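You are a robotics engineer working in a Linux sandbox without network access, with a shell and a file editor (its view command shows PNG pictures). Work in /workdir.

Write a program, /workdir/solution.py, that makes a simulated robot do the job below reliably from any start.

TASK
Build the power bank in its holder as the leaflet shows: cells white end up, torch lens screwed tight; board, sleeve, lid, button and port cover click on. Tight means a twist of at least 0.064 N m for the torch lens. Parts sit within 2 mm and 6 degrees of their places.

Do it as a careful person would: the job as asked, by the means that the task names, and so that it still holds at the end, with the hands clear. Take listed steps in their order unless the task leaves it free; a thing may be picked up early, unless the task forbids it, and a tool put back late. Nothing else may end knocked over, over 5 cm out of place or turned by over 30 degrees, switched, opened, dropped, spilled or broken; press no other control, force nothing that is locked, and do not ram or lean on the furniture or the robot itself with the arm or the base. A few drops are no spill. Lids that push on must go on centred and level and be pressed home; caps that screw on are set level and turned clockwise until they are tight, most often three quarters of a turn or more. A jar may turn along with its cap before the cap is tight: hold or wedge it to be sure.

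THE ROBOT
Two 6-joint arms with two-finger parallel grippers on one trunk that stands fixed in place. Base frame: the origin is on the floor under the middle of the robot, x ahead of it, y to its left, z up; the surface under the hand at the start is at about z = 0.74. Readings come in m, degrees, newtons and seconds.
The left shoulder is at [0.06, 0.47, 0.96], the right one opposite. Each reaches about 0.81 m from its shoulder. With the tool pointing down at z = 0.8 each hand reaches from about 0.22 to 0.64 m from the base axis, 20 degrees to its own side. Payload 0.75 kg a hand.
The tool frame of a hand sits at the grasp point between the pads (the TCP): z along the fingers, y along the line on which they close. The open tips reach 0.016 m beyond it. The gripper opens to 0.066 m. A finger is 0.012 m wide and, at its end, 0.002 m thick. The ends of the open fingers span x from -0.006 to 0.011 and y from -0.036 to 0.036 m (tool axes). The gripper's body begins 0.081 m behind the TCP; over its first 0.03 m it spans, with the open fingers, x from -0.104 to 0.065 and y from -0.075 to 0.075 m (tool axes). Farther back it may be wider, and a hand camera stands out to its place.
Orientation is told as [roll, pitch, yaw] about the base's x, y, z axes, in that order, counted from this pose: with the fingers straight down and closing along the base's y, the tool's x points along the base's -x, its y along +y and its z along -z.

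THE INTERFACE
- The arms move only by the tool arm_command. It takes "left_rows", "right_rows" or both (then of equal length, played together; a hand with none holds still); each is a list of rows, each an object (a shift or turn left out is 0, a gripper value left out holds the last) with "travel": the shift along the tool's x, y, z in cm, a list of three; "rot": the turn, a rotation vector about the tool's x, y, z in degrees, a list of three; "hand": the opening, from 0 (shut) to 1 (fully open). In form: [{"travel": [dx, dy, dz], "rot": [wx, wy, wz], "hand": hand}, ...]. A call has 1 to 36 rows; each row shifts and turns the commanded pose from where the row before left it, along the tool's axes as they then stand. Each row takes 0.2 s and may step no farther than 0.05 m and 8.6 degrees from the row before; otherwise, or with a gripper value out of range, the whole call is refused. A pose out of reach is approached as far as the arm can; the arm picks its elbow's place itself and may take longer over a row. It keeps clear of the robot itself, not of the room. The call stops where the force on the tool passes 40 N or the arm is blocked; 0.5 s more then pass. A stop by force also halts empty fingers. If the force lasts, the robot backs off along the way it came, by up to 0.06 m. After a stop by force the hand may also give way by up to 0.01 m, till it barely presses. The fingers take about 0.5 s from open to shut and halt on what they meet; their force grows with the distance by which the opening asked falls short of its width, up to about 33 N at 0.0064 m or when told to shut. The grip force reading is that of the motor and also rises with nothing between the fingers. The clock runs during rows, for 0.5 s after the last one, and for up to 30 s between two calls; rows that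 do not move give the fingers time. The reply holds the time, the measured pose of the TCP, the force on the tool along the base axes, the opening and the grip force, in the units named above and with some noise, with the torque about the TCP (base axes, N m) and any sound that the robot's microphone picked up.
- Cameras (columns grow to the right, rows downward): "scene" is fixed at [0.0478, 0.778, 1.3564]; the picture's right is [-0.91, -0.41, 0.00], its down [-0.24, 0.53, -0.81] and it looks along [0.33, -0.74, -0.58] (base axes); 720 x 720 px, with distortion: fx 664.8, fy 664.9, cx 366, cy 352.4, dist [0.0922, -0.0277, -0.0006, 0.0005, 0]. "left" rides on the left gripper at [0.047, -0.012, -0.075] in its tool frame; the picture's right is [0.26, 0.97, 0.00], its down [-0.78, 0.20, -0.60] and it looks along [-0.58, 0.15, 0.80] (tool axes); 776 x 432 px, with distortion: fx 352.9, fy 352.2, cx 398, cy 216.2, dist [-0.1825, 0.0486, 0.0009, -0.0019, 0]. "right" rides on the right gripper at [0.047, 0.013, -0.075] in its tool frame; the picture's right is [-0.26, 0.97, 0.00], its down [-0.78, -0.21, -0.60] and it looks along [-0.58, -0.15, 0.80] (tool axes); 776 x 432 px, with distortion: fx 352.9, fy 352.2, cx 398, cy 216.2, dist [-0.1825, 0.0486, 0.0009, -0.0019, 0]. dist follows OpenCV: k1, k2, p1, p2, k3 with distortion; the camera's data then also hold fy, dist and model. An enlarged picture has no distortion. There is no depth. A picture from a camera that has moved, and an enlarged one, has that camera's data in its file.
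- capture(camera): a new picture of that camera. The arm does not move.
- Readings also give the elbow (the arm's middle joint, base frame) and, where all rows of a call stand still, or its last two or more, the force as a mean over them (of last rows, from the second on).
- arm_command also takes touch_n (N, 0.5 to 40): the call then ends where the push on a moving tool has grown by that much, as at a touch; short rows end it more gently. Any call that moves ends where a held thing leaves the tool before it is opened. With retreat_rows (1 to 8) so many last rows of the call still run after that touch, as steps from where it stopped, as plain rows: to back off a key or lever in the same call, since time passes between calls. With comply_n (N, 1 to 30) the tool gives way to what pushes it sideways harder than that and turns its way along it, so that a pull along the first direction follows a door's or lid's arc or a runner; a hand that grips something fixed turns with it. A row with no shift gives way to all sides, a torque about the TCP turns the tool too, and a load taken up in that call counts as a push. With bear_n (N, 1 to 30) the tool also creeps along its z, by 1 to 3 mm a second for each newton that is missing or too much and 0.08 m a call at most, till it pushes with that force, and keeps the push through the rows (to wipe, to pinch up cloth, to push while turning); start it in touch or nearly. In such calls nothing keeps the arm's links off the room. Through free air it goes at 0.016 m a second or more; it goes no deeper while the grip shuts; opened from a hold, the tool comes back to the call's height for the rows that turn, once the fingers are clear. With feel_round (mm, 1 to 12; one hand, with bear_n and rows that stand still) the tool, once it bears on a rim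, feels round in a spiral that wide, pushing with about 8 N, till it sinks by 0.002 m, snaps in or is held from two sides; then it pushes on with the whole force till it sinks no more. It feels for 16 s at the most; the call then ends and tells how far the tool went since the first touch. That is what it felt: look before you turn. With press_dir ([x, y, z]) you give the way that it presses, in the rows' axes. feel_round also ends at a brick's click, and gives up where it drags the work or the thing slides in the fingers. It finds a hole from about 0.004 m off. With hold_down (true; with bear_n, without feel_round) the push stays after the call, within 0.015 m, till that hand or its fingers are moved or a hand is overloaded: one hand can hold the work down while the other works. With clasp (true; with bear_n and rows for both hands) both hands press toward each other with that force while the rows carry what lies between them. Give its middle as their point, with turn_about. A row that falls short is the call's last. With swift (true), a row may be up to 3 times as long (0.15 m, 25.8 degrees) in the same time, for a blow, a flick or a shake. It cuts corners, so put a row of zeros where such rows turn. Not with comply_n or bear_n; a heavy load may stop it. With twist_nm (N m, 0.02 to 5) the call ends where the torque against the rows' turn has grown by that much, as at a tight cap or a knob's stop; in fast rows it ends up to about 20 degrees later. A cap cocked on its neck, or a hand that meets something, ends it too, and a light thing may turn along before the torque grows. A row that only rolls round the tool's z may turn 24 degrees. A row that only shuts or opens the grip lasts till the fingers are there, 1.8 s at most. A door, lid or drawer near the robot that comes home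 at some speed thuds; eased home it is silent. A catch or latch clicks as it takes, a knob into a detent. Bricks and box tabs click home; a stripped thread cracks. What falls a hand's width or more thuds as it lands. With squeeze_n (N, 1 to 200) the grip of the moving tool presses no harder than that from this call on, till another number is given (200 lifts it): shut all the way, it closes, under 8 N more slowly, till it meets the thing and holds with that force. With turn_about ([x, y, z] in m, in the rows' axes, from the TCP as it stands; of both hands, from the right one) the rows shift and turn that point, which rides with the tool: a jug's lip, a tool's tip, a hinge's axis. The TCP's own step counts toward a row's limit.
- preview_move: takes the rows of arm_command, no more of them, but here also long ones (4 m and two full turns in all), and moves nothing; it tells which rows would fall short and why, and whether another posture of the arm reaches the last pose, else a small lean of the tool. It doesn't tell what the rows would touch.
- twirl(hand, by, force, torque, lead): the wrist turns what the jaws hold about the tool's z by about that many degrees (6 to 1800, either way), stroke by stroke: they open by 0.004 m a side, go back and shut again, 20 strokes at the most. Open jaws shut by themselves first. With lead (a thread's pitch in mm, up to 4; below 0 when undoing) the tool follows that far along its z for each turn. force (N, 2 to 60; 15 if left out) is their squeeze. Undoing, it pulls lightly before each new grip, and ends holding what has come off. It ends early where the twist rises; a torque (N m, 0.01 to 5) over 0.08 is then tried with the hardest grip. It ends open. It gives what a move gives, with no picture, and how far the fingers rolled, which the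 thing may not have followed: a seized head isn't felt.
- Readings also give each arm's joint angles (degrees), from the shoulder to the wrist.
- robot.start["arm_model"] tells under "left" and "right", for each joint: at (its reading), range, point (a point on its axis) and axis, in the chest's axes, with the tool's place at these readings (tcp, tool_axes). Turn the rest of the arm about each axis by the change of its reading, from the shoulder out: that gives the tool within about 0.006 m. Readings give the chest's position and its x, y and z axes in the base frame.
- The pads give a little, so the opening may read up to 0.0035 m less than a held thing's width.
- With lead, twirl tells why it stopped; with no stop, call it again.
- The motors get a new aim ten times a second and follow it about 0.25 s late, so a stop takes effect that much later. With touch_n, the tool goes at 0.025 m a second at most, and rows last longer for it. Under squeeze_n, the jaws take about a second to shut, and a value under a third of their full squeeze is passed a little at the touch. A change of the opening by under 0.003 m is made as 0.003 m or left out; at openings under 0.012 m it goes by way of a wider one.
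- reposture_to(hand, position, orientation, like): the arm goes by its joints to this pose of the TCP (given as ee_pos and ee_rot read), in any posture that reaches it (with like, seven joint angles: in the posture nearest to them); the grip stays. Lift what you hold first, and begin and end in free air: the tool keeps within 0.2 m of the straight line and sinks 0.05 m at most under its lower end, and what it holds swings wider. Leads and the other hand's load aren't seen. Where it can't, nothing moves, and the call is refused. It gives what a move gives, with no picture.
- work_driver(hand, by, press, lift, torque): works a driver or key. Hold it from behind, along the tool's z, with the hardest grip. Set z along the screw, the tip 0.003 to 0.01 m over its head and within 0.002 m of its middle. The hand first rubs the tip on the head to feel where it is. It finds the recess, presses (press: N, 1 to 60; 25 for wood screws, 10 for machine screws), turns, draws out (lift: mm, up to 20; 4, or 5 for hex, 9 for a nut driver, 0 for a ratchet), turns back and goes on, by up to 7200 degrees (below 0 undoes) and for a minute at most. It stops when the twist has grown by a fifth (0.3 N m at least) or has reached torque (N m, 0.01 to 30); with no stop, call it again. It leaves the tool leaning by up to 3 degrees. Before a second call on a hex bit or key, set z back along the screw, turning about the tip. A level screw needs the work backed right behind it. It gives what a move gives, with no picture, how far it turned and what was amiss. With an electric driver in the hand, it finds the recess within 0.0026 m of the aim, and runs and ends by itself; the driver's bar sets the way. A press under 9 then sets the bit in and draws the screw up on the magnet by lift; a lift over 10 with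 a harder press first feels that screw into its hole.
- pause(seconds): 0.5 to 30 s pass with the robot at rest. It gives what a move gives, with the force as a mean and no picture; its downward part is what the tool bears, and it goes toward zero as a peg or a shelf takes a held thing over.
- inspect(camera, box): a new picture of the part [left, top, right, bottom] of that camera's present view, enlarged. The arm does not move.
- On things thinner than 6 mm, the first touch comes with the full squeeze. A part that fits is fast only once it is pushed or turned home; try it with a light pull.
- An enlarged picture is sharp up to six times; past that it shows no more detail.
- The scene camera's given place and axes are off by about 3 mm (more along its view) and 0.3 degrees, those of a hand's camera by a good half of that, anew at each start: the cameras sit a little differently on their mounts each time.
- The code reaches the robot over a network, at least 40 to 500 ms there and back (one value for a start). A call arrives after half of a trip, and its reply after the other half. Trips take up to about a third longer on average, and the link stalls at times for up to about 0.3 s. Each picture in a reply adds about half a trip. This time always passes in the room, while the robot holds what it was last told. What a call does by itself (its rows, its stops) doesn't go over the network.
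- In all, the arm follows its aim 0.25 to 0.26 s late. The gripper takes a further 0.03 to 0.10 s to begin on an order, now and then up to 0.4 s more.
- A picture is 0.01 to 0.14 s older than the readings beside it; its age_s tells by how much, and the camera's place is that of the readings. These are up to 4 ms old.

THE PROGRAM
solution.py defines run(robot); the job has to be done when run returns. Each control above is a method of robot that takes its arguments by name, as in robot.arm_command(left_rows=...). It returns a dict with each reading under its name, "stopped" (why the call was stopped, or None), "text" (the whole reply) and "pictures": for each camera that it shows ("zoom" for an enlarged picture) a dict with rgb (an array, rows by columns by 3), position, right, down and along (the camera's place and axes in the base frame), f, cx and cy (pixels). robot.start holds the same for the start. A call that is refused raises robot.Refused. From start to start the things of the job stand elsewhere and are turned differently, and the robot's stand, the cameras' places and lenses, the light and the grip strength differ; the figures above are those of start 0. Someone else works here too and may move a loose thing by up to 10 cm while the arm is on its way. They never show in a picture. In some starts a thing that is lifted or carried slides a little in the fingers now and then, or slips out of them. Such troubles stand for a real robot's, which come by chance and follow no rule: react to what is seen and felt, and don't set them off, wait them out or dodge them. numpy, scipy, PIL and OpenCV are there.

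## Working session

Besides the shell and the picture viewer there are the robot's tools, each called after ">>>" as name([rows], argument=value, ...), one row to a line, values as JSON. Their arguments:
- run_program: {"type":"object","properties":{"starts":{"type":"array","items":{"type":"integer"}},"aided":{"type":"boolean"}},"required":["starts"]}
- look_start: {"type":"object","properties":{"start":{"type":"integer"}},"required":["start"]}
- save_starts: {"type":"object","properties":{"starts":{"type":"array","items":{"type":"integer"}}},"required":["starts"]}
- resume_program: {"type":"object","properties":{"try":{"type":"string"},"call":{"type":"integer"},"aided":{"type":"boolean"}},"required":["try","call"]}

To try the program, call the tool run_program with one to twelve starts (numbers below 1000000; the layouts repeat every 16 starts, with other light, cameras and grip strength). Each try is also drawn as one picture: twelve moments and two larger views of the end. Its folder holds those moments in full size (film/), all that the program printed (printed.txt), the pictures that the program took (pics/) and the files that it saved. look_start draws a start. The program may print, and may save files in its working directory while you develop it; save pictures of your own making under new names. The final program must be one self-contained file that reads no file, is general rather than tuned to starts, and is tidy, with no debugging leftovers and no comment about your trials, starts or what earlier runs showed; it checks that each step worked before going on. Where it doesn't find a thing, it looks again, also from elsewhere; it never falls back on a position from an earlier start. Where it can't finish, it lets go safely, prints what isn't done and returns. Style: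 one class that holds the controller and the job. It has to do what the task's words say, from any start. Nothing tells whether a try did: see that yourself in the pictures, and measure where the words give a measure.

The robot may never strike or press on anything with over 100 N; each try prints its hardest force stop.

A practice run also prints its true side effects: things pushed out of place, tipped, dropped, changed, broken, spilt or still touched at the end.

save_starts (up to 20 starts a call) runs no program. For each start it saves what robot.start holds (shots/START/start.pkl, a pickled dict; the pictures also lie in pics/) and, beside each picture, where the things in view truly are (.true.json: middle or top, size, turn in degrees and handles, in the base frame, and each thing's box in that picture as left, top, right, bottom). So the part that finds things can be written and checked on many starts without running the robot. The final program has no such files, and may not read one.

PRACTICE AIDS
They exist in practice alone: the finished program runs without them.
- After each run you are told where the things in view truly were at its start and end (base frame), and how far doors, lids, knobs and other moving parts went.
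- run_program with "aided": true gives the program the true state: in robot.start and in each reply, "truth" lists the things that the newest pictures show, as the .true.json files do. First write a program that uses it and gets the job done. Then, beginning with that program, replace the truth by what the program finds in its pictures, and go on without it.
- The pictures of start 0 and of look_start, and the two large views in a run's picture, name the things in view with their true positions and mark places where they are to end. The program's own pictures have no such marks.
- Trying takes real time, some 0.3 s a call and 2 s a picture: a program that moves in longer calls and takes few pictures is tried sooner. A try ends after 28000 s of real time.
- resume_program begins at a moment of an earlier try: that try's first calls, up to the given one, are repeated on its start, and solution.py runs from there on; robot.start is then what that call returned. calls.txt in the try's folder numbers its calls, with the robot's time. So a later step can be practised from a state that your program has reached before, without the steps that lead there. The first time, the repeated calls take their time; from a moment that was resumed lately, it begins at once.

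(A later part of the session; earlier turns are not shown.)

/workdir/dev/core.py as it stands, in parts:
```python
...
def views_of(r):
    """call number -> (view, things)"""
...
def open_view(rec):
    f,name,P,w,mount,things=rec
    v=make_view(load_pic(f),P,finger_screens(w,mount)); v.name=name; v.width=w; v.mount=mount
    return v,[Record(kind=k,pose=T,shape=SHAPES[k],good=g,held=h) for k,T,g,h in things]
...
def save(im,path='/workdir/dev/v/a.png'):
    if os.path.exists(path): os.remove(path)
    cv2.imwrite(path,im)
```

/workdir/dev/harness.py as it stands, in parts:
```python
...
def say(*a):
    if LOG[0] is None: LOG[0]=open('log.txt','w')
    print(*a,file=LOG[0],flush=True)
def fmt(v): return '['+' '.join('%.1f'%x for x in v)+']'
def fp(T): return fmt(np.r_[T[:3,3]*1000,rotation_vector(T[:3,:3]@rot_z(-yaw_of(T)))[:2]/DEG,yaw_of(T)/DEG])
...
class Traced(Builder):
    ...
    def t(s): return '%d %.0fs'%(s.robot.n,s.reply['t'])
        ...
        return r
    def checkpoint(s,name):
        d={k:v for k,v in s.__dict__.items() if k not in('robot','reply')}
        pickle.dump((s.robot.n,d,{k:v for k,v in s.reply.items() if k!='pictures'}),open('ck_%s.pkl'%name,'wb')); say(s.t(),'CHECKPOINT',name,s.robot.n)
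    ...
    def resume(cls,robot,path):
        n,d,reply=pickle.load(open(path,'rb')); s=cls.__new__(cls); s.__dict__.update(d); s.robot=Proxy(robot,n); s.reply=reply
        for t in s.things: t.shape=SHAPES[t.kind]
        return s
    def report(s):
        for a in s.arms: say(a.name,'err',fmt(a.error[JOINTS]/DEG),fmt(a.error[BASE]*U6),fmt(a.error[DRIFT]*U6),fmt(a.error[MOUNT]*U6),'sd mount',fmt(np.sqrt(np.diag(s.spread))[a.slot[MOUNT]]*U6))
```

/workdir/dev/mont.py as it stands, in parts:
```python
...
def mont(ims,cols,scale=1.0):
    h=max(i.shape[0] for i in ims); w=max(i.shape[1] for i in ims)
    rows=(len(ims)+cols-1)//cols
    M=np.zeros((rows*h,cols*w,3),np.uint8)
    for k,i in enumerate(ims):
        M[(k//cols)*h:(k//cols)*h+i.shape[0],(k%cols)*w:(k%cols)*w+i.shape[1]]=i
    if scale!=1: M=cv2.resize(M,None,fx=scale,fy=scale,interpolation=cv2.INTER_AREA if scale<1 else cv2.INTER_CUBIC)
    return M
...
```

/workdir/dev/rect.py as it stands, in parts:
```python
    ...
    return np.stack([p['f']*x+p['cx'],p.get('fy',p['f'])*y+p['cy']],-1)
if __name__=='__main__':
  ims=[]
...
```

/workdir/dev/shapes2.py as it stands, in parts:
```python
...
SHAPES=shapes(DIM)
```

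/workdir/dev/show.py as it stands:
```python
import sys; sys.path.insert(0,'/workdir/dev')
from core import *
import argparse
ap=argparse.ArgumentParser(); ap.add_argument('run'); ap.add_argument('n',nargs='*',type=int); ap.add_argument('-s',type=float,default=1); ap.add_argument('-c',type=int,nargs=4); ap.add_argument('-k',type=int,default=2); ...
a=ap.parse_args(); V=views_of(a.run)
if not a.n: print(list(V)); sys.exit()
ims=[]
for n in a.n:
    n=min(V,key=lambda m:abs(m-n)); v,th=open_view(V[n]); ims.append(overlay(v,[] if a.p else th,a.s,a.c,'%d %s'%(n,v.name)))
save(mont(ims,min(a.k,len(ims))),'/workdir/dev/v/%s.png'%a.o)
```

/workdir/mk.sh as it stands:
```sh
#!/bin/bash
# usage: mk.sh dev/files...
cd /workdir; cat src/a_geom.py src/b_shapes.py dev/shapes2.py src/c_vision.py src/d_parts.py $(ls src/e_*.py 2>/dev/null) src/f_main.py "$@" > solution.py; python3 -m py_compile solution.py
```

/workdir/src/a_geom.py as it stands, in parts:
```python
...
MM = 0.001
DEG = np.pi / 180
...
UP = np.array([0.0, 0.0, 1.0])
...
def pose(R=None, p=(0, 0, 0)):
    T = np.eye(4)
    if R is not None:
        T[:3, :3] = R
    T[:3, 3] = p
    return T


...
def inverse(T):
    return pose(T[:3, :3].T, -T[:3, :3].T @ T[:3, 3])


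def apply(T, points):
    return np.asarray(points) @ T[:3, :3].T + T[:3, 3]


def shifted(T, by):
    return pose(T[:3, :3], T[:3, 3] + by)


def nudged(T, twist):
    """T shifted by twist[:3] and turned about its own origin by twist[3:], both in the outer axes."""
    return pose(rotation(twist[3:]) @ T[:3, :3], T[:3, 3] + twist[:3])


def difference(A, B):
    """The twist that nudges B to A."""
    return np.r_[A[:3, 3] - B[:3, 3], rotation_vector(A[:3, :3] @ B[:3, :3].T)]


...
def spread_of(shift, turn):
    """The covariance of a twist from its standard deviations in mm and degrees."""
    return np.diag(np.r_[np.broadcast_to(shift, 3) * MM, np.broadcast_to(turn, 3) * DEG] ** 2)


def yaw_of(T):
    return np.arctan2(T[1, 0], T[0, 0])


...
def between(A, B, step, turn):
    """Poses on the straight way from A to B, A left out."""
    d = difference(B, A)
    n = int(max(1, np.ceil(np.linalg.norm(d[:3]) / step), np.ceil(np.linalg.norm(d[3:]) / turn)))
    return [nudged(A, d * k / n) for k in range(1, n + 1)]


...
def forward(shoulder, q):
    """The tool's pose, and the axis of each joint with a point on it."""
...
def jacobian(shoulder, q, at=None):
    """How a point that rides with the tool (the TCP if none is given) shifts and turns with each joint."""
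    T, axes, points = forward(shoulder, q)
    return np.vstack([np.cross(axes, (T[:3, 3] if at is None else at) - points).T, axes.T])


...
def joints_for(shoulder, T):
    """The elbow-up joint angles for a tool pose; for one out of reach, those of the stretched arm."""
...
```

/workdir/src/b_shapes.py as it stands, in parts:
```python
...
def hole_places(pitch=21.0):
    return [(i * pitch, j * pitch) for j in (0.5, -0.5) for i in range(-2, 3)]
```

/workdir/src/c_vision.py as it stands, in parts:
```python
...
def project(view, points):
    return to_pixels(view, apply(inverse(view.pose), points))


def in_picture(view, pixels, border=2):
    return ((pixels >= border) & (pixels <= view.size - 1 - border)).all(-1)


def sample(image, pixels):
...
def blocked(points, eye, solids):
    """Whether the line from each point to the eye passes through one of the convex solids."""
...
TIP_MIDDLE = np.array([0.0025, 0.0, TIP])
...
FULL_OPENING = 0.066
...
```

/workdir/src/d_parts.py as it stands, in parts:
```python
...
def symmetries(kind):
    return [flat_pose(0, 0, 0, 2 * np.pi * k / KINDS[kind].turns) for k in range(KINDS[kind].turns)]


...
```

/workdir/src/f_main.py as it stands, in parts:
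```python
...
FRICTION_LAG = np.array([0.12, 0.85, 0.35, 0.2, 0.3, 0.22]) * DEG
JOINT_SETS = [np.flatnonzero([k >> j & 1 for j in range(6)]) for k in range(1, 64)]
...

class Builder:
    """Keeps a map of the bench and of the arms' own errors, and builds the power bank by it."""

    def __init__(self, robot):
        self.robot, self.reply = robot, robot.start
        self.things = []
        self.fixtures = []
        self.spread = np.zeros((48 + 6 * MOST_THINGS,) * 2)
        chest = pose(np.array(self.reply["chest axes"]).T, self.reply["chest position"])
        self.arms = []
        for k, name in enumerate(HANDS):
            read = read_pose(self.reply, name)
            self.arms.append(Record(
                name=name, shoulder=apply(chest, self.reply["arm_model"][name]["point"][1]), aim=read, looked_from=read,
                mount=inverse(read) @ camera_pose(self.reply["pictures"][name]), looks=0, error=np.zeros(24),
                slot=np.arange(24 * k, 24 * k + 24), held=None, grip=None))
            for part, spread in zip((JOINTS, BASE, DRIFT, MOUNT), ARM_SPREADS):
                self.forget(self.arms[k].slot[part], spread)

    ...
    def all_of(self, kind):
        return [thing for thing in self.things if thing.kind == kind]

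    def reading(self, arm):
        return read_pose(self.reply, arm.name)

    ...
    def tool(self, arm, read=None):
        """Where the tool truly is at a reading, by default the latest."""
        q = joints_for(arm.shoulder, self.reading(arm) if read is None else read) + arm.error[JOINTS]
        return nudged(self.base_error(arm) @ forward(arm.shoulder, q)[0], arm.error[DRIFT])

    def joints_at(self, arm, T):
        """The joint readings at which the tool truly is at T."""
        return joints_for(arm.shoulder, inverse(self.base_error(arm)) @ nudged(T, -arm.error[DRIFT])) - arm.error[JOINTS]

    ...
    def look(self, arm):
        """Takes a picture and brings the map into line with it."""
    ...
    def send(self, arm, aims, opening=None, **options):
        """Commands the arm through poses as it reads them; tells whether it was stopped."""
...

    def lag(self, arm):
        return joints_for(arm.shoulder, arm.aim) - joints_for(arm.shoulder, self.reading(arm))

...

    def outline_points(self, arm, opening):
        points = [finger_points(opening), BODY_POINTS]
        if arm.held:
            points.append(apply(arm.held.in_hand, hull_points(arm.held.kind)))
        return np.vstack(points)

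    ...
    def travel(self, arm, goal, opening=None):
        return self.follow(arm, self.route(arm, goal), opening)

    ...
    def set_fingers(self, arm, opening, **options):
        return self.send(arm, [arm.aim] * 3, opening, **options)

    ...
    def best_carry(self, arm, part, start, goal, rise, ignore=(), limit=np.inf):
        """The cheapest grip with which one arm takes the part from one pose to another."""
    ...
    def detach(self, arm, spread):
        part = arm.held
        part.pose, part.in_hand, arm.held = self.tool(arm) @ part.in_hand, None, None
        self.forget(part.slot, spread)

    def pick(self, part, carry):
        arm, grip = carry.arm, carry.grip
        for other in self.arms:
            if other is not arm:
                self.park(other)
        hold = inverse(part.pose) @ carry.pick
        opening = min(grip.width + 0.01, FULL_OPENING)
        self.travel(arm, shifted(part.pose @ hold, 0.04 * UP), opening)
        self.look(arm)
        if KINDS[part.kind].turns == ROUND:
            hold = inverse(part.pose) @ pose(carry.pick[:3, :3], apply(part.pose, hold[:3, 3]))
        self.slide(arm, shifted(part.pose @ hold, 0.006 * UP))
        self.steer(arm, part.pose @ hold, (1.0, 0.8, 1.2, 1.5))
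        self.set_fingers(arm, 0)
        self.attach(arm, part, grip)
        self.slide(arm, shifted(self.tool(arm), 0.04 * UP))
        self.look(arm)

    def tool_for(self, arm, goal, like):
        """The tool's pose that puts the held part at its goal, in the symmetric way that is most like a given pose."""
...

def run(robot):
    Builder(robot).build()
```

View /workdir/dev/v/a.png

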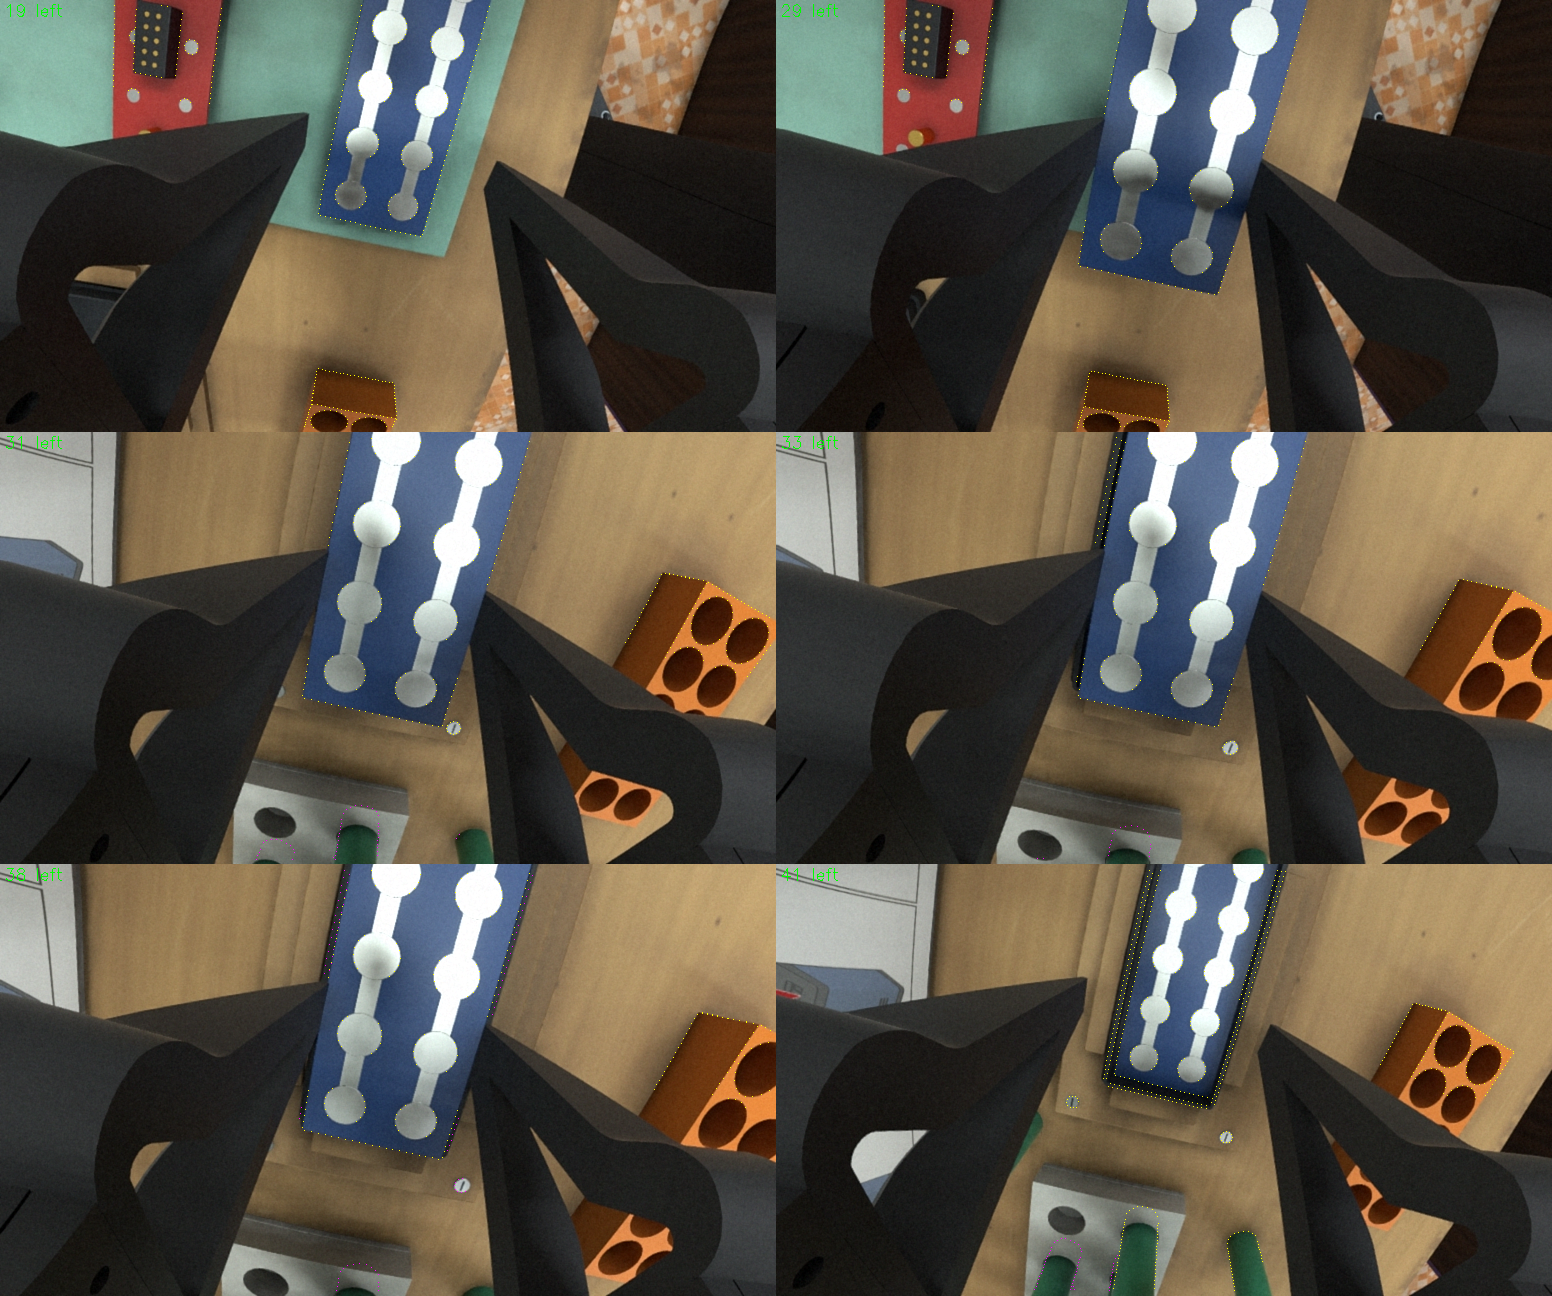

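```bash
cd /workdir; python3 - <<'EOF'
import re
p='src/f_main.py'; s=open(p).read()
s=s.replace("slot=np.arange(24 * k, 24 * k + 24), held=None, grip=None))","slot=np.arange(24 * k, 24 * k + 24), sag=np.zeros(6), held=None, grip=None))")
a=s.index("    def lag(self, arm):"); b=s.index("    def outline_points")
s=s[:a]+'''    def joints(self, arm):
        return joints_for(arm.shoulder, self.reading(arm))

    def lag(self, arm):
        """How far each joint trails its aim, beyond its steady sag."""
        return joints_for(arm.shoulder, arm.aim) - self.joints(arm) - arm.sag

    def follow(self, arm, path, opening=None, free=True, **options):
        """Moves the tool along true poses, leading each joint by what its friction holds it back."""
        q, lag, aims = self.joints(arm), np.clip(self.lag(arm), -FRICTION_LAG, FRICTION_LAG), []
        for T in path:
            step = self.joints_at(arm, T) - q
            q, lag = q + step, np.clip(lag + 8 * step, -FRICTION_LAG, FRICTION_LAG)
            aims.append(forward(arm.shoulder, q + lag + arm.sag)[0])
        stopped = self.send(arm, aims + aims[-1:], opening, **options)
        if free and not stopped:
            arm.sag += 0.6 * (self.lag(arm) - lag) * (np.abs(lag) > 0.9 * FRICTION_LAG)
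        return stopped

    def slide(self, arm, goal, step=0.012, **options):
        return self.follow(arm, between(self.tool(arm), goal, step, 5 * DEG), **options)

    def miss(self, arm, goal, point):
        """The twist from the tool to its goal, told about a point in the tool's axes."""
        return difference(goal @ pose(None, point), self.tool(arm) @ pose(None, point))

    def nudge(self, arm, miss, scale, point, free=True):
        """Moves those joints that best make up for a miss, given how unsurely each answers."""
        q, lag = self.joints(arm), self.lag(arm)
        J = jacobian(arm.shoulder, q, apply(self.reading(arm), point)) / scale[:, None]
        choices = []
        for joints in JOINT_SETS:
            step = np.zeros(6)
            step[joints] = np.linalg.lstsq(J[:, joints], miss / scale, rcond=None)[0]
            lead = np.sign(step) * np.maximum(0, 0.9 * FRICTION_LAG - np.sign(step) * lag)
            doubt = (step != 0) * (0.07 * DEG + 0.15 * np.abs(lead))
            choices.append((np.sum((miss / scale - J @ step) ** 2) + np.sum((J * doubt) ** 2), step + lead))
        change = min(choices, key=lambda choice: choice[0])[1]
        if change[1] == 0:
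            change[1] = np.clip(-arm.sag[1] - lag[1], -0.5 * FRICTION_LAG[1], 0.5 * FRICTION_LAG[1]) * (lag[1] > -0.3 * FRICTION_LAG[1])
        self.send(arm, [forward(arm.shoulder, q + lag + arm.sag + change)[0]] * 2)
        if free:
            moved, lag = self.joints(arm) - q, self.lag(arm)
            driven = (np.abs(moved) > 0.1 * DEG) & (moved * change > 0)
            arm.sag += 0.6 * (lag - np.where(driven, np.sign(moved) * FRICTION_LAG, np.clip(lag, -FRICTION_LAG, FRICTION_LAG)))

    def steer(self, arm, goal, slack, point=TIP_MIDDLE, tries=6):
        """Nudges the tool till it is at its goal within the slack (mm level, mm up, degrees tilt, degrees turn)."""
        scale = slack_scale(slack)
        for _ in range(tries):
            miss = self.miss(arm, goal, point)
            if np.abs(miss / scale).max() < 1:
                return True
            self.nudge(arm, miss, scale, point)
        return np.abs(self.miss(arm, goal, point) / scale).max() < 1

'''+s[b:]
s=s.replace('''

class Builder:''','''

def slack_scale(slack):
    return np.r_[np.array(slack)[[0, 0, 1]] * MM, np.array(slack)[[2, 2, 3]] * DEG]


class Builder:''')
s=s.replace("(1.0, 0.8, 1.2, 1.5))","(1.4, 1.1, 1.3, 1.8))")
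s=s.replace('''

def run(robot):''','''
    def height(self, arm, goal):
        """How far the held part stands above its goal."""
        return (self.tool(arm) @ arm.held.in_hand)[2, 3] - goal[2, 3]

    def wiggle(self, arm, T, size, turn=0.0):
        """Circles the tool round a pose."""
        path = [nudged(T, np.r_[size * np.cos(a), size * np.sin(a), 0, 0, 0, turn * np.sin(2 * a)]) for a in np.arange(10) * np.pi / 4]
        self.follow(arm, path + [T], free=False)

    def seat(self, arm, goal, like, depth, leave, slack):
        """Works the held part into a place of the given depth, till only so much is left to go."""
        def above(height):
            return self.tool_for(arm, shifted(goal, height * UP), like)

        self.travel(arm, above(depth + 0.02))
        self.look(arm)
        for attempt in range(4):
            self.slide(arm, above(depth + 0.005))
            self.look(arm)
            self.steer(arm, above(depth + 0.002), slack, arm.held.in_hand[:3, 3], tries=10)
            self.slide(arm, above(depth - 0.0035), 0.002, free=False)
            for size in (0.0007, 0.0013, 0.002):
                if self.height(arm, goal) < depth - 0.0017:
                    break
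                self.wiggle(arm, above(depth - 0.003), size, slack[3] * DEG)
            if self.height(arm, goal) < depth - 0.0017:
                break
        else:
            return False
        self.slide(arm, above(leave), 0.002, free=False)
        return True

    def release(self, arm, goal):
        part = arm.held
        self.set_fingers(arm, min(arm.grip.width + 0.007, FULL_OPENING))
        self.detach(arm, spread_of((0.7, 0.7, 3), (1.5, 1, 1)))
        part.pose = min((goal @ turn for turn in symmetries(part.kind)), key=lambda T: np.linalg.norm(difference(T, part.pose)[3:]))
        self.slide(arm, shifted(self.tool(arm), 0.035 * UP))
        self.look(arm)


def run(robot):''')
open(p,'w').write(s)
p='dev/harness.py'; s=open(p).read()
s=s.replace("    def checkpoint(s,name):",'''    tgt=None
    def seat(s,arm,goal,*a,**k):
        s.tgt=goal; r=super().seat(arm,goal,*a,**k); s.tgt=None; say(s.t(),'seat ->',r); return r
    def follow(s,arm,*a,**k):
        r=super().follow(arm,*a,**k)
        if s.tgt is not None and arm.held: say('    f',s.robot.n,fp(inverse(s.tgt)@arm.held.pose),'lag',fmt(s.lag(arm)/DEG*10),'F',fmt(s.reply[arm.name+'_ft_force']))
        return r
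    def checkpoint(s,name):''')
s=s.replace("        for t in s.things: t.shape=SHAPES[t.kind]\n","        for t in s.things: t.shape=SHAPES[t.kind]\n        for a in s.arms:\n            if not hasattr(a,'sag'): a.sag=np.zeros(6)\n")
open(p,'w').write(s)
EOF
cat > dev/x2.py <<'EOF'

def run(robot):
    s=Traced.resume(robot,'/workdir/runs/016_start1/ck_blue.pkl')
    H=s.all_of('holder')[0]; arm=s.arms[0]
    part=s.all_of('deep')[0]; goal=lambda: H.pose@pose(None,(0,0,10.6*MM))
    c=s.best_carry(arm,part,part.pose,goal(),0.03,ignore=s.all_of('blue')); say('carry',c.cost,c.grip.lean/DEG,fp(inverse(c.grip.pose)))
    s.pick(part,c)
    s.seat(arm,goal(),c.place,0.007,0.0,(0.35,1,0.6,0.25)); s.release(arm,goal()); say('rel',fp(inverse(H.pose)@part.pose)); s.checkpoint('deep')
    D=part
    cells=sorted(s.all_of('cell'),key=lambda c:c.pose[2,3]>0.742)
    for part,(x,y) in list(zip(cells,sorted(hole_places(),key=lambda p:-p[0]*np.cos(yaw_of(inverse(H.pose)@D.pose)))))[:5]:
        goal=lambda: D.pose@pose(None,(x*MM,y*MM,0.5*MM))
        c=s.best_carry(arm,part,part.pose,shifted(goal(),0.011*UP),0.03); say('carry',c.cost,c.grip.lean/DEG,fp(c.place))
        s.pick(part,c)
        if not s.seat(arm,goal(),c.place,0.0235,0.012,(0.35,1,1.0,10)): break
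        s.release(arm,goal()); say('rel',fp(inverse(goal())@part.pose))
    s.report(); s.checkpoint('cells')
EOF
./mk.sh dev/harness.py dev/x2.py
```

```text
(no output)
```

>>> resume_program(try="016_start1", call=41, aided=true)

```text
start 1: the program ran to its end; ended at 279 s after 137 calls; force stops 0; side effects: none; picture: runs/017_start1/film.png
truly, at the start (base frame, m): blue contact plate middle [0.401, -0.06, 0.752], turned -94.0 degrees; deep cell frame middle [0.407, 0.142, 0.752], turned -98.0 degrees; round cell middle [0.557, 0.377, 0.776], turned -90.0 degrees; round cell middle [0.557, 0.341, 0.776], turned -90.0 degrees; round cell middle [0.557, 0.305, 0.776], turned -90.0 degrees; round cell middle [0.557, 0.269, 0.776], turned -90.0 degrees; round cell middle [0.588, 0.192, 0.772], turned 165.0 degrees; round cell middle [0.419, 0.412, 0.772], turned 161.0 degrees; round cell middle [0.458, 0.241, 0.772], turned -157.0 degrees; round cell middle [0.519, 0.305, 0.776], turned -90.0 degrees; round cell middle [0.519, 0.269, 0.776], turned -90.0 degrees; round cell middle [0.519, 0.233, 0.776], turned -90.0 degrees; shallow cell frame middle [0.442, -0.353, 0.746], turned 15.0 degrees; red contact plate middle [0.489, -0.066, 0.756], turned -94.0 degrees; charger board middle [0.709, -0.255, 0.747], turned 106.0 degrees; power bank sleeve middle [0.576, -0.25, 0.781], turned -75.0 degrees
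truly, at the end (base frame, m): blue contact plate middle [0.527, 0.1, 0.75], turned -90.0 degrees; deep cell frame middle [0.527, 0.101, 0.762], turned 90.0 degrees; round cell middle [0.538, 0.079, 0.783], turned -76.0 degrees; round cell middle [0.516, 0.101, 0.783], turned -103.0 degrees; round cell middle [0.554, 0.306, 0.776], turned -89.0 degrees; round cell middle [0.555, 0.27, 0.776], turned -89.0 degrees; round cell middle [0.517, 0.058, 0.783], turned 165.0 degrees; round cell middle [0.538, 0.059, 0.783], turned -46.0 degrees; round cell middle [0.517, 0.08, 0.783], turned -30.0 degrees; round cell middle [0.516, 0.305, 0.776], turned -89.0 degrees; round cell middle [0.517, 0.269, 0.776], turned -89.0 degrees; round cell middle [0.518, 0.233, 0.776], turned -89.0 degrees; shallow cell frame middle [0.442, -0.353, 0.746], turned 15.0 degrees; red contact plate middle [0.489, -0.066, 0.756], turned -94.0 degrees; charger board middle [0.709, -0.255, 0.747], turned 106.0 degrees; power bank sleeve middle [0.576, -0.25, 0.781], turned -75.0 degrees
```

```bash
cd /workdir/runs/017_start1; cut -c1-170 log.txt | head -150
```

```text
carry 1.0625953335412284 16.0 [-1.4 0.0 29.5 178.2 -0.0 180.0]
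43 85s look left cpu0.1 
44 86s steer from [-0.6 0.8 -7.7 0.4 0.4 0.1] lag [1.3 10.2 2.0 1.8 -0.9 -2.0]
      45 [-0.6 0.7 -0.3 0.4 0.4 0.1] lag [1.1 11.2 1.2 1.8 0.5 -1.5] F [0.6 -0.5 0.5]
46 89s attach deep width 42.8 32.9
48 90s look left cpu0.1 deep:258/0.91/0
      in hand [-0.3 -0.2 0.2 -0.0 0.0 -0.2]
    f 49 [0.9 -0.3 26.1 -0.2 -0.3 -179.9] lag [1.0 7.9 3.8 -0.5 -2.7 1.9] F [0.0 -0.7 1.1]
50 98s look left cpu0.1 deep:255/0.88/25 cell?:19/0.05/0
      in hand [-0.2 -0.1 5.2 -0.3 -0.4 -0.1]
    f 51 [0.6 -0.9 11.1 -0.5 -0.3 -180.0] lag [-1.5 7.5 4.5 4.0 -4.2 -2.9] F [-0.3 -0.1 0.9]
52 100s look left cpu0.1 deep:261/0.93/0 cell?:30/0.33/1
      in hand [-0.2 -0.1 5.4 -0.3 -0.3 -0.1]
52 100s steer from [0.9 0.6 -2.0 0.2 -0.5 0.0] lag [-1.5 7.5 4.5 4.0 -4.2 -2.9]
      53 [1.0 -1.1 1.7 -0.2 -0.3 -0.0] lag [-1.2 8.5 -0.1 2.1 -1.8 -1.8] F [-1.9 2.1 0.8]
      54 [0.2 0.2 1.4 -0.1 0.1 0.3] lag [-0.1 3.9 1.0 -4.4 -3.7 1.7] F [-0.8 0.0 -0.5]
      55 [0.0 1.3 1.0 0.2 0.0 -0.1] lag [-0.2 -0.1 1.2 -0.0 -1.9 -2.3] F [0.8 0.3 -0.4]
      56 [1.1 -0.6 1.7 -0.3 -0.2 -0.2] lag [-0.0 0.4 -0.1 1.2 1.1 0.7] F [-0.4 0.4 -0.5]
      57 [-0.4 0.7 -2.2 -0.2 -0.0 0.1] lag [0.3 -0.0 2.2 0.9 -3.6 3.3] F [-3.2 2.3 -0.9]
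      58 [0.8 -0.2 3.3 -0.1 0.1 0.1] lag [-0.1 -0.0 -3.7 3.1 4.2 -1.5] F [5.9 -3.9 -0.5]
      59 [1.2 -0.7 1.2 -0.3 -0.2 -0.1] lag [-0.1 0.4 -6.3 3.0 3.3 -1.9] F [-0.4 0.3 -0.6]
      60 [0.3 0.1 -2.3 -0.3 -0.2 0.2] lag [-0.1 -0.5 0.9 1.8 -4.9 -2.9] F [-1.7 0.8 -1.0]
      61 [0.2 0.2 -2.4 -0.3 -0.2 0.2] lag [-0.1 -0.4 -1.0 2.5 -4.2 -4.7] F [2.0 -0.3 -0.8]
      62 [0.1 -0.9 -0.6 -0.4 -0.1 -0.2] lag [-0.2 0.8 2.8 0.7 -5.1 0.2] F [3.1 -1.4 0.3]
    f 63 [-0.2 -0.6 3.6 -0.0 -0.0 180.0] lag [1.3 10.0 0.8 -1.6 -1.8 1.9] F [0.6 0.1 1.5]
    f 64 [0.2 -0.6 0.5 -0.1 -0.1 180.0] lag [1.1 9.5 -4.9 -0.1 -3.1 1.0] F [-4.1 2.7 0.4]
64 112s seat -> True
67 115s look left cpu0.2 cell?:35/0.49/0
rel [-0.1 -0.3 11.0 0.3 -0.3 -179.9]
67 115s CHECKPOINT deep 67
carry 0.9313206091361486 -16.0 [515.7 60.0 833.7 -126.0 125.9 135.0]
69 122s look left cpu0.1 deep:213/0.82/38
70 123s steer from [-0.1 0.6 -7.5 0.2 0.0 0.4] lag [1.0 8.9 3.8 3.5 -3.5 -0.2]
      71 [-0.9 -0.3 -0.9 -0.0 0.0 0.0] lag [1.0 9.6 4.1 1.3 -2.7 -0.4] F [0.8 -0.2 1.7]
72 126s attach cell width 16.7 32.7
74 127s look left cpu0.1 deep:209/0.93/15 cell:64/0.98/2
      in hand [1.0 -0.3 0.5 -0.8 0.7 -0.2]
    f 75 [-0.8 -1.3 46.0 -0.7 -0.3 74.7] lag [2.6 9.1 4.0 -1.1 -2.8 -1.6] F [-0.2 -1.4 0.2]
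76 131s look left cpu0.1 cell:64/0.97/0
      in hand [0.9 -0.2 0.5 -0.8 0.8 -0.2]
    f 77 [-1.7 -0.1 30.0 -0.3 0.3 74.9] lag [1.7 9.6 2.3 -2.0 -1.1 2.2] F [0.8 -0.8 0.6]
78 132s look left cpu0.1 cell:64/0.97/0
      in hand [0.6 -0.2 0.3 -0.7 0.9 -0.2]
78 132s steer from [0.1 1.5 -4.7 0.2 0.3 0.1] lag [1.7 9.6 2.3 -2.0 -1.1 2.2]
      79 [1.1 -0.8 0.6 -0.9 0.4 2.8] lag [1.8 9.3 0.6 -2.7 -1.1 7.1] F [-1.0 1.1 0.4]
      80 [2.1 -0.3 1.0 -0.8 0.2 3.3] lag [1.0 4.0 1.1 1.9 -6.9 -2.6] F [-1.9 1.6 -0.4]
      81 [-1.1 1.0 0.2 0.2 0.3 -0.7] lag [1.0 -0.3 1.4 1.8 -1.8 -2.2] F [0.7 -0.8 -0.1]
      82 [0.3 -0.2 0.5 -0.1 0.0 -0.8] lag [1.3 -4.0 1.3 1.4 1.8 -1.8] F [1.7 -0.9 -0.9]
    f 83 [0.5 0.1 18.5 0.2 -0.2 75.4] lag [1.3 5.7 6.4 -3.1 -5.9 6.1] F [-0.8 1.6 0.2]
    f 84 [-0.6 -1.1 12.2 -0.0 0.0 75.4] lag [1.2 6.0 8.6 -2.9 -5.4 5.7] F [0.4 0.8 0.9]
84 139s seat -> True
87 142s look left cpu0.1 
rel [0.4 0.5 0.3 0.3 -0.2 75.0]
carry 1.536250846845599 24.0 [529.5 58.6 830.6 176.0 0.4 0.1]
89 147s look left cpu0.1 
90 149s steer from [-1.4 1.3 -5.0 0.6 0.2 0.6] lag [-1.1 7.2 4.8 3.2 -2.9 -1.3]
      91 [0.3 0.3 -0.0 0.0 0.5 0.0] lag [-0.9 2.6 4.9 3.7 -3.4 -3.4] F [1.2 1.0 0.1]
92 151s attach cell width 16.7 33.1
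94 153s look left cpu0.1 cell:32/1.00/1
      in hand [-0.3 0.2 -0.5 0.7 -0.8 0.0]
    f 96 [-0.0 -1.7 46.4 -0.9 -0.1 -134.6] lag [2.9 9.6 2.4 -2.3 -2.2 2.3] F [-0.4 -0.2 1.2]
97 163s look left cpu0.2 deep:81/0.95/16 cell?:17/0.12/1 cell:31/1.00/0 holder:134/0.53/17
      in hand [-0.1 0.4 -0.8 0.9 -0.9 -0.0]
    f 98 [-0.3 1.2 28.7 -0.2 -0.2 -135.0] lag [2.1 8.8 2.8 -3.5 -3.4 3.8] F [0.0 0.5 0.9]
99 165s look left cpu0.1 deep:88/0.94/13 cell:29/1.00/0
      in hand [0.0 0.3 -1.1 1.0 -0.9 -0.0]
99 165s steer from [1.2 0.2 -3.4 -0.1 0.1 -0.1] lag [2.1 8.8 2.8 -3.5 -3.4 3.8]
      100 [-1.0 -0.0 0.1 0.2 0.7 -0.6] lag [2.2 11.3 -3.6 -2.3 3.8 2.3] F [-1.1 1.5 0.7]
      101 [0.5 -0.6 2.0 -0.4 0.3 0.6] lag [1.4 5.0 -5.4 -1.7 0.4 4.4] F [-2.6 2.5 0.3]
      102 [0.3 1.1 -0.0 -0.3 0.3 1.0] lag [1.7 0.3 -1.0 0.5 -2.1 -0.4] F [2.4 -2.8 -1.0]
      103 [-0.1 -0.6 -0.6 -1.3 0.4 2.5] lag [1.4 -3.6 -1.8 1.0 -4.4 1.8] F [0.1 0.6 -1.0]
      104 [-0.7 0.1 -1.0 -0.4 0.5 0.6] lag [1.1 -3.3 -2.0 0.6 -2.7 0.6] F [0.9 -1.4 -1.1]
      105 [0.3 0.6 -0.6 -0.6 0.3 1.8] lag [1.0 -3.0 -2.6 -0.2 -1.6 1.7] F [3.0 -3.3 -0.5]
      106 [0.7 -0.5 0.6 -1.3 0.3 2.9] lag [1.1 -2.9 -5.1 -2.4 -0.3 3.0] F [1.9 -0.7 -0.9]
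      107 [-0.9 -0.8 -0.3 -0.4 0.7 0.3] lag [1.0 -2.9 -3.6 -0.9 -1.2 -0.8] F [1.0 -2.4 -1.7]
      108 [-0.1 -0.9 -0.4 -0.2 0.5 -0.3] lag [1.1 -2.6 -3.3 -3.7 -3.5 3.9] F [-1.7 0.8 -1.6]
      109 [1.0 1.5 -0.3 1.0 0.2 -1.9] lag [0.9 -2.5 -2.5 3.1 -2.5 -7.2] F [-1.1 1.3 -0.6]
    f 110 [-2.2 -0.9 23.6 -0.6 0.4 -134.8] lag [2.9 12.2 -5.3 -3.6 0.2 9.6] F [-2.2 2.6 2.7]
    f 111 [-0.3 2.4 17.2 0.1 -0.2 -134.9] lag [3.4 -10.0 0.2 -3.9 -2.0 7.5] F [4.3 -5.7 -2.6]
    f 112 [-0.3 0.8 11.4 0.0 -0.2 -135.1] lag [2.4 7.2 4.8 1.2 -4.9 2.6] F [-0.8 -1.1 1.0]
112 183s seat -> True
115 185s look left cpu0.1 cell?:19/0.16/0 holder?:156/0.38/9
rel [0.0 -0.1 -0.1 0.2 0.4 -135.1]
carry 0.9781801159335021 16.0 [515.3 86.2 831.7 -46.8 171.8 -74.8]
117 192s look left cpu0.1 
118 194s steer from [-0.7 1.0 -6.5 0.2 0.0 0.1] lag [-1.2 8.3 4.4 2.7 -3.1 -2.8]
      119 [0.0 -0.3 -0.5 -0.2 -0.1 0.1] lag [-0.7 10.0 2.3 1.0 -1.6 -2.2] F [0.5 -0.6 1.1]
120 196s attach cell width 16.7 32.8
122 198s look left cpu0.1 cell:47/0.89/0
      in hand [0.5 -0.4 0.3 -0.3 0.2 0.1]
    f 123 [-1.1 0.5 44.0 0.1 0.0 -120.4] lag [0.5 8.0 4.8 -1.5 -4.2 1.2] F [0.3 0.1 0.8]
124 205s look left cpu0.1 cell:47/0.91/0 holder?:96/0.45/16 cover?:14/0.36/1
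      in hand [0.6 -0.4 0.0 -0.2 0.3 0.1]
    f 125 [0.6 1.0 25.6 0.0 -0.3 -120.3] lag [1.7 7.9 2.6 -1.1 -2.4 1.9] F [-1.9 0.9 0.6]
126 207s look left cpu0.1 cell:46/0.91/0
      in hand [0.6 -0.3 -0.1 -0.3 0.3 0.1]
126 207s steer from [1.2 -0.7 0.1 -0.5 0.0 0.2] lag [1.7 7.9 2.6 -1.1 -2.4 1.9]
      127 [0.3 0.0 0.3 -0.3 -0.0 -0.4] lag [1.5 3.0 3.0 -0.4 -3.3 -0.1] F [-2.0 1.3 -1.0]
    f 128 [-0.1 0.2 20.7 -0.1 0.0 -119.9] lag [1.9 10.9 0.4 -3.2 -0.7 4.2] F [0.5 -0.7 2.1]
    f 129 [0.1 -0.1 12.9 -0.0 -0.1 -120.0] lag [1.4 9.1 4.3 -3.1 -4.3 3.9] F [-0.6 -0.1 0.5]
129 211s seat -> True
132 214s look left cpu0.1 holder?:83/0.39/2
rel [-0.2 1.2 -1.7 1.2 0.4 -120.0]
carry 2.810988047071739 -16.0 [536.6 80.8 833.1 154.7 -88.4 150.3]
135 222s look left cpu0.2 cell?:39/0.33/0
136 224s steer from [-1.5 1.0 -4.9 0.2 0.2 0.6] lag [-1.2 7.2 4.6 3.6 -2.6 -1.2]
      137 [1.4 0.1 1.2 0.2 0.4 -0.4] lag [-1.0 2.6 2.2 5.5 -1.1 -1.4] F [1.5 -0.2 0.1]
      138 [1.5 0.1 1.2 0.1 0.4 -0.1] lag [-1.0 2.4 2.7 3.3 -6.4 0.8] F [-1.4 -0.1 -0.6]
      139 [-0.3 0.6 0.8 0.2 0.8 -0.3] lag [-0.8 2.0 3.0 4.3 -4.0 -2.5] F [0.9 -0.8 0.6]
140 229s attach cell width 17.0 33.2
142 230s look left cpu0.2 cell:63/0.95/1 cell?:36/0.44/0
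      in hand [-0.3 0.3 -1.0 -0.0 0.3 -0.0]
    f 143 [1.0 -2.7 47.7 -1.4 -0.3 -164.7] lag [3.0 11.8 -0.4 -4.4 0.6 3.2] F [0.7 -0.2 0.2]
144 237s look left cpu0.2 cell:60/0.98/0 lid?:18/0.50/0
      in hand [-0.4 0.1 -0.8 0.2 0.3 -0.0]
    f 145 [-1.2 0.2 29.1 -0.3 -0.3 -165.1] lag [2.5 8.0 4.9 -4.6 -4.0 4.7] F [0.6 -1.2 1.3]
146 239s look left cpu0.1 cell:50/0.84/0
      in hand [-0.5 -0.0 -0.6 0.4 -0.0 -0.0]
146 239s steer from [0.2 0.9 -3.5 -0.6 0.1 -0.2] lag [2.5 8.0 4.9 -4.6 -4.0 4.7]
      147 [1.8 -0.4 2.4 -1.3 -0.2 2.0] lag [1.9 7.5 1.7 -1.2 -3.1 1.9] F [-4.0 2.7 -0.7]
      148 [-1.2 -1.0 1.6 -0.2 -0.3 -2.6] lag [-0.3 4.0 2.0 3.0 -3.2 -2.9] F [-0.6 -0.4 -0.4]
      149 [-0.1 1.3 1.8 -0.0 -0.4 -1.2] lag [-0.3 -0.7 2.8 0.1 -2.0 2.7] F [0.8 -1.8 -0.5]
      150 [-0.2 -0.8 2.1 -1.1 0.0 1.8] lag [-0.2 -1.1 1.2 -2.9 -2.5 2.2] F [-1.3 2.3 -0.7]
      151 [0.3 0.4 1.8 -0.3 -0.3 -0.6] lag [-0.2 -1.6 1.9 -1.4 -2.9 -2.9] F [-1.8 0.8 -1.1]
      152 [-0.4 -0.3 1.5 -0.7 -0.1 0.7] lag [-0.3 -1.2 1.4 -2.5 -2.1 2.5] F [1.4 -1.3 -0.9]
      153 [-0.3 0.1 1.4 -0.3 -0.3 -1.0] lag [-0.3 -1.6 1.4 -2.7 -2.2 0.7] F [-1.3 2.1 -1.1]
      154 [-0.3 0.1 1.2 -0.3 -0.3 -1.0] lag [-0.3 -1.5 1.6 -2.3 -2.4 -4.7] F [-1.6 1.5 -1.1]
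      155 [-1.0 1.2 1.8 0.0 -0.2 -1.3] lag [-0.1 -2.6 1.9 -1.9 0.3 -2.1] F [4.5 -3.1 -1.6]
      156 [0.9 -1.2 2.2 -0.5 -0.5 -1.0] lag [-0.3 -8.4 -0.7 -2.4 3.2 4.7] F [2.4 -2.2 -1.8]
    f 157 [-0.5 -0.1 19.6 -0.1 -0.1 -165.3] lag [2.0 -9.6 4.8 -3.2 -3.2 2.8] F [4.8 -4.4 -1.5]
    f 158 [-1.1 -0.3 12.8 0.0 0.3 -165.5] lag [0.4 8.9 4.1 2.0 -1.9 -5.3] F [0.2 -0.8 0.1]
158 252s seat -> True
161 254s look left cpu0.2 
rel [0.2 -0.0 -1.0 0.2 -0.6 -165.0]
carry 0.9740208962592318 -8.0 [517.3 100.3 833.3 -47.2 173.1 105.2]
163 259s look left cpu0.2 
164 261s steer from [-0.1 0.3 -6.8 0.4 -0.2 0.4] lag [-1.8 8.4 4.3 4.0 -4.3 -0.9]
      165 [-0.4 0.5 0.0 0.3 -0.1 0.3] lag [-1.3 9.5 1.9 4.1 0.0 -3.5] F [-0.2 -0.1 0.8]
166 263s attach cell width 16.7 33.0
168 265s look left cpu0.2 cell:61/0.92/1 cell?:24/0.25/0 cell?:82/0.22/18
      in hand [-0.5 -1.3 -0.0 0.3 -0.4 -0.0]
    f 169 [0.6 -0.6 46.9 -0.6 -0.7 165.4] lag [3.0 9.5 4.5 -6.0 -4.6 4.6] F [0.9 -0.1 2.3]
170 270s look left cpu0.2 cell:61/0.66/2
      in hand [-0.3 -1.2 -0.2 0.1 -0.5 0.0]
    f 171 [-0.7 -0.6 29.2 -0.6 -0.4 165.3] lag [2.6 8.9 3.4 -4.9 -2.3 4.1] F [1.5 -0.8 0.8]
172 272s look left cpu0.2 cell:61/0.70/0
      in hand [-0.1 -1.0 -0.6 -0.1 -0.4 0.0]
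172 272s steer from [-0.8 0.5 -4.2 -0.2 0.7 -0.0] lag [2.6 8.9 3.4 -4.9 -2.3 4.1]
      173 [0.3 0.1 -0.1 -0.1 0.2 -0.0] lag [1.0 9.5 1.3 -0.4 -0.3 3.5] F [0.1 -0.3 0.4]
    f 174 [0.1 -0.5 21.2 -0.1 -0.1 165.4] lag [1.6 9.4 3.4 -3.7 -3.6 4.1] F [1.7 -0.1 2.2]
```

```bash
cd /workdir; cat > dev/ortho.py <<'EOF'
import sys; sys.path.insert(0,'/workdir/dev')
from core import *
def ortho(v,x0,x1,y0,y1,z=0.74,res=1.0):
    xs=np.arange(x1,x0,-res*MM); ys=np.arange(y1,y0,-res*MM)
    P=np.stack([*np.meshgrid(xs,ys,indexing='ij'),np.full((len(xs),len(ys)),z)],-1)
    px=project(v,P); ok=in_picture(v,px)&~blocked(apply(inverse(v.pose),P.reshape(-1,3)),np.zeros(3),v.screens).reshape(P.shape[:2])
    im=sample(v.rgb,px)*ok[...,None]
    return im[:,:,::-1].astype(np.uint8).copy(),ok
if __name__=='__main__':
    V=views_of(sys.argv[1]); ims=[]
    for n in map(int,sys.argv[2:]):
        v,th=open_view(V[n]); im,_=ortho(v,0.25,0.85,-0.45,0.5,res=1.25); cv2.putText(im,str(n),(4,16),0,0.6,(0,255,0),1); ims.append(im)
    save(mont(ims,2))
EOF
python3 dev/ortho.py 16 2 4 6 11 13 15; python3 dev/show.py 17
```

```text
[43, 48, 50, 52, 67, 69, 74, 76, 78, 87, 89, 94, 97, 99, 115, 117, 122, 124, 126, 132, 135, 142, 144, 146, 161, 163, 168, 170, 172, 178]
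```

View /workdir/dev/v/a.png

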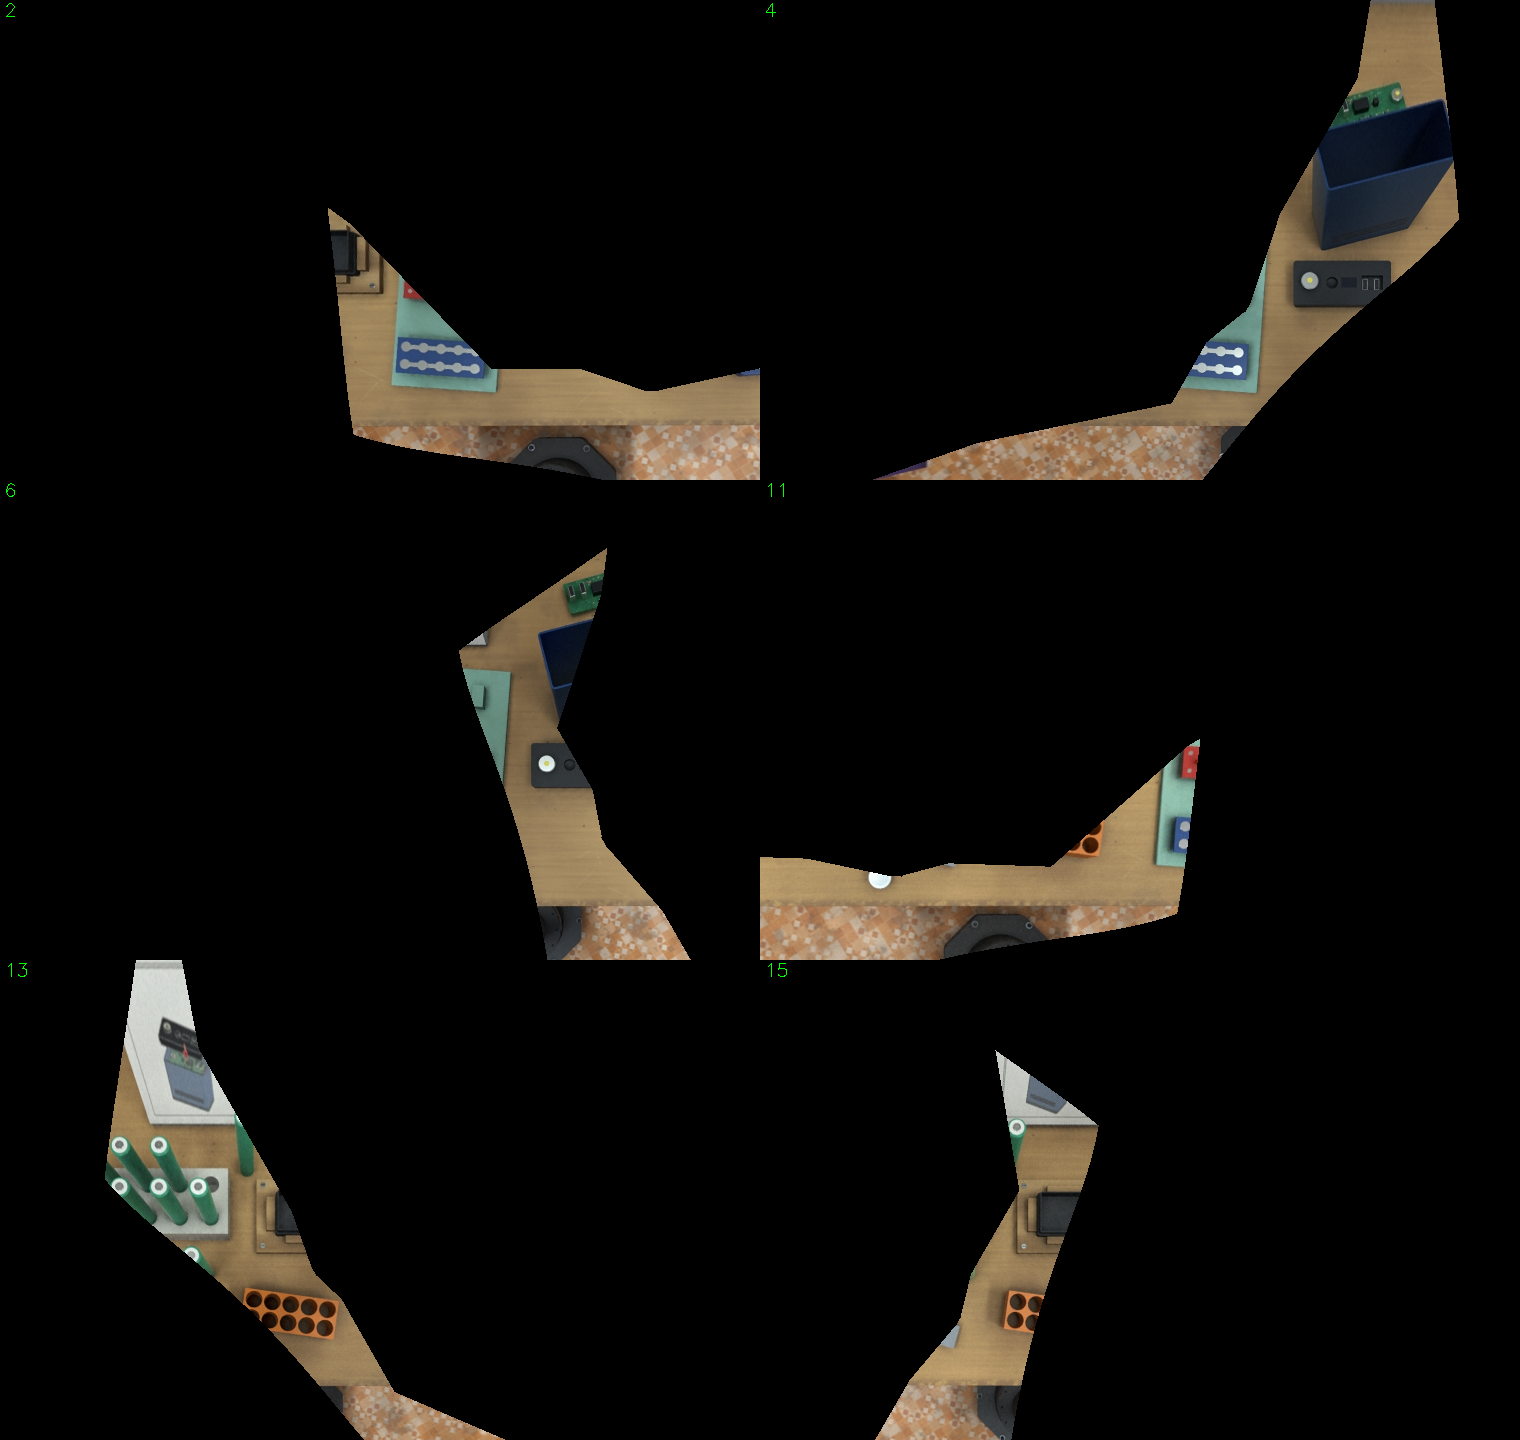

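```bash
cd /workdir; python3 dev/show.py 16 2 4 11 13 -s 0.8; python3 -c "
import sys; sys.path.insert(0,'dev')
from core import *
V=views_of(16)
for n in (2,4,11,13): print(n,V[n][2][:3].round(2).tolist())"
```

```text
2 [[0.22, 0.94, 0.27, 0.34], [0.97, -0.2, -0.1, -0.29], [-0.04, 0.29, -0.96, 1.07]]
4 [[-0.71, 0.56, 0.42, 0.38], [0.7, 0.57, 0.42, -0.18], [-0.0, 0.6, -0.8, 0.99]]
11 [[-0.21, 0.94, 0.26, 0.34], [0.97, 0.17, 0.15, 0.29], [0.1, 0.29, -0.95, 1.06]]
13 [[0.71, 0.57, 0.41, 0.39], [0.7, -0.58, -0.41, 0.18], [0.0, 0.59, -0.81, 1.0]]
```

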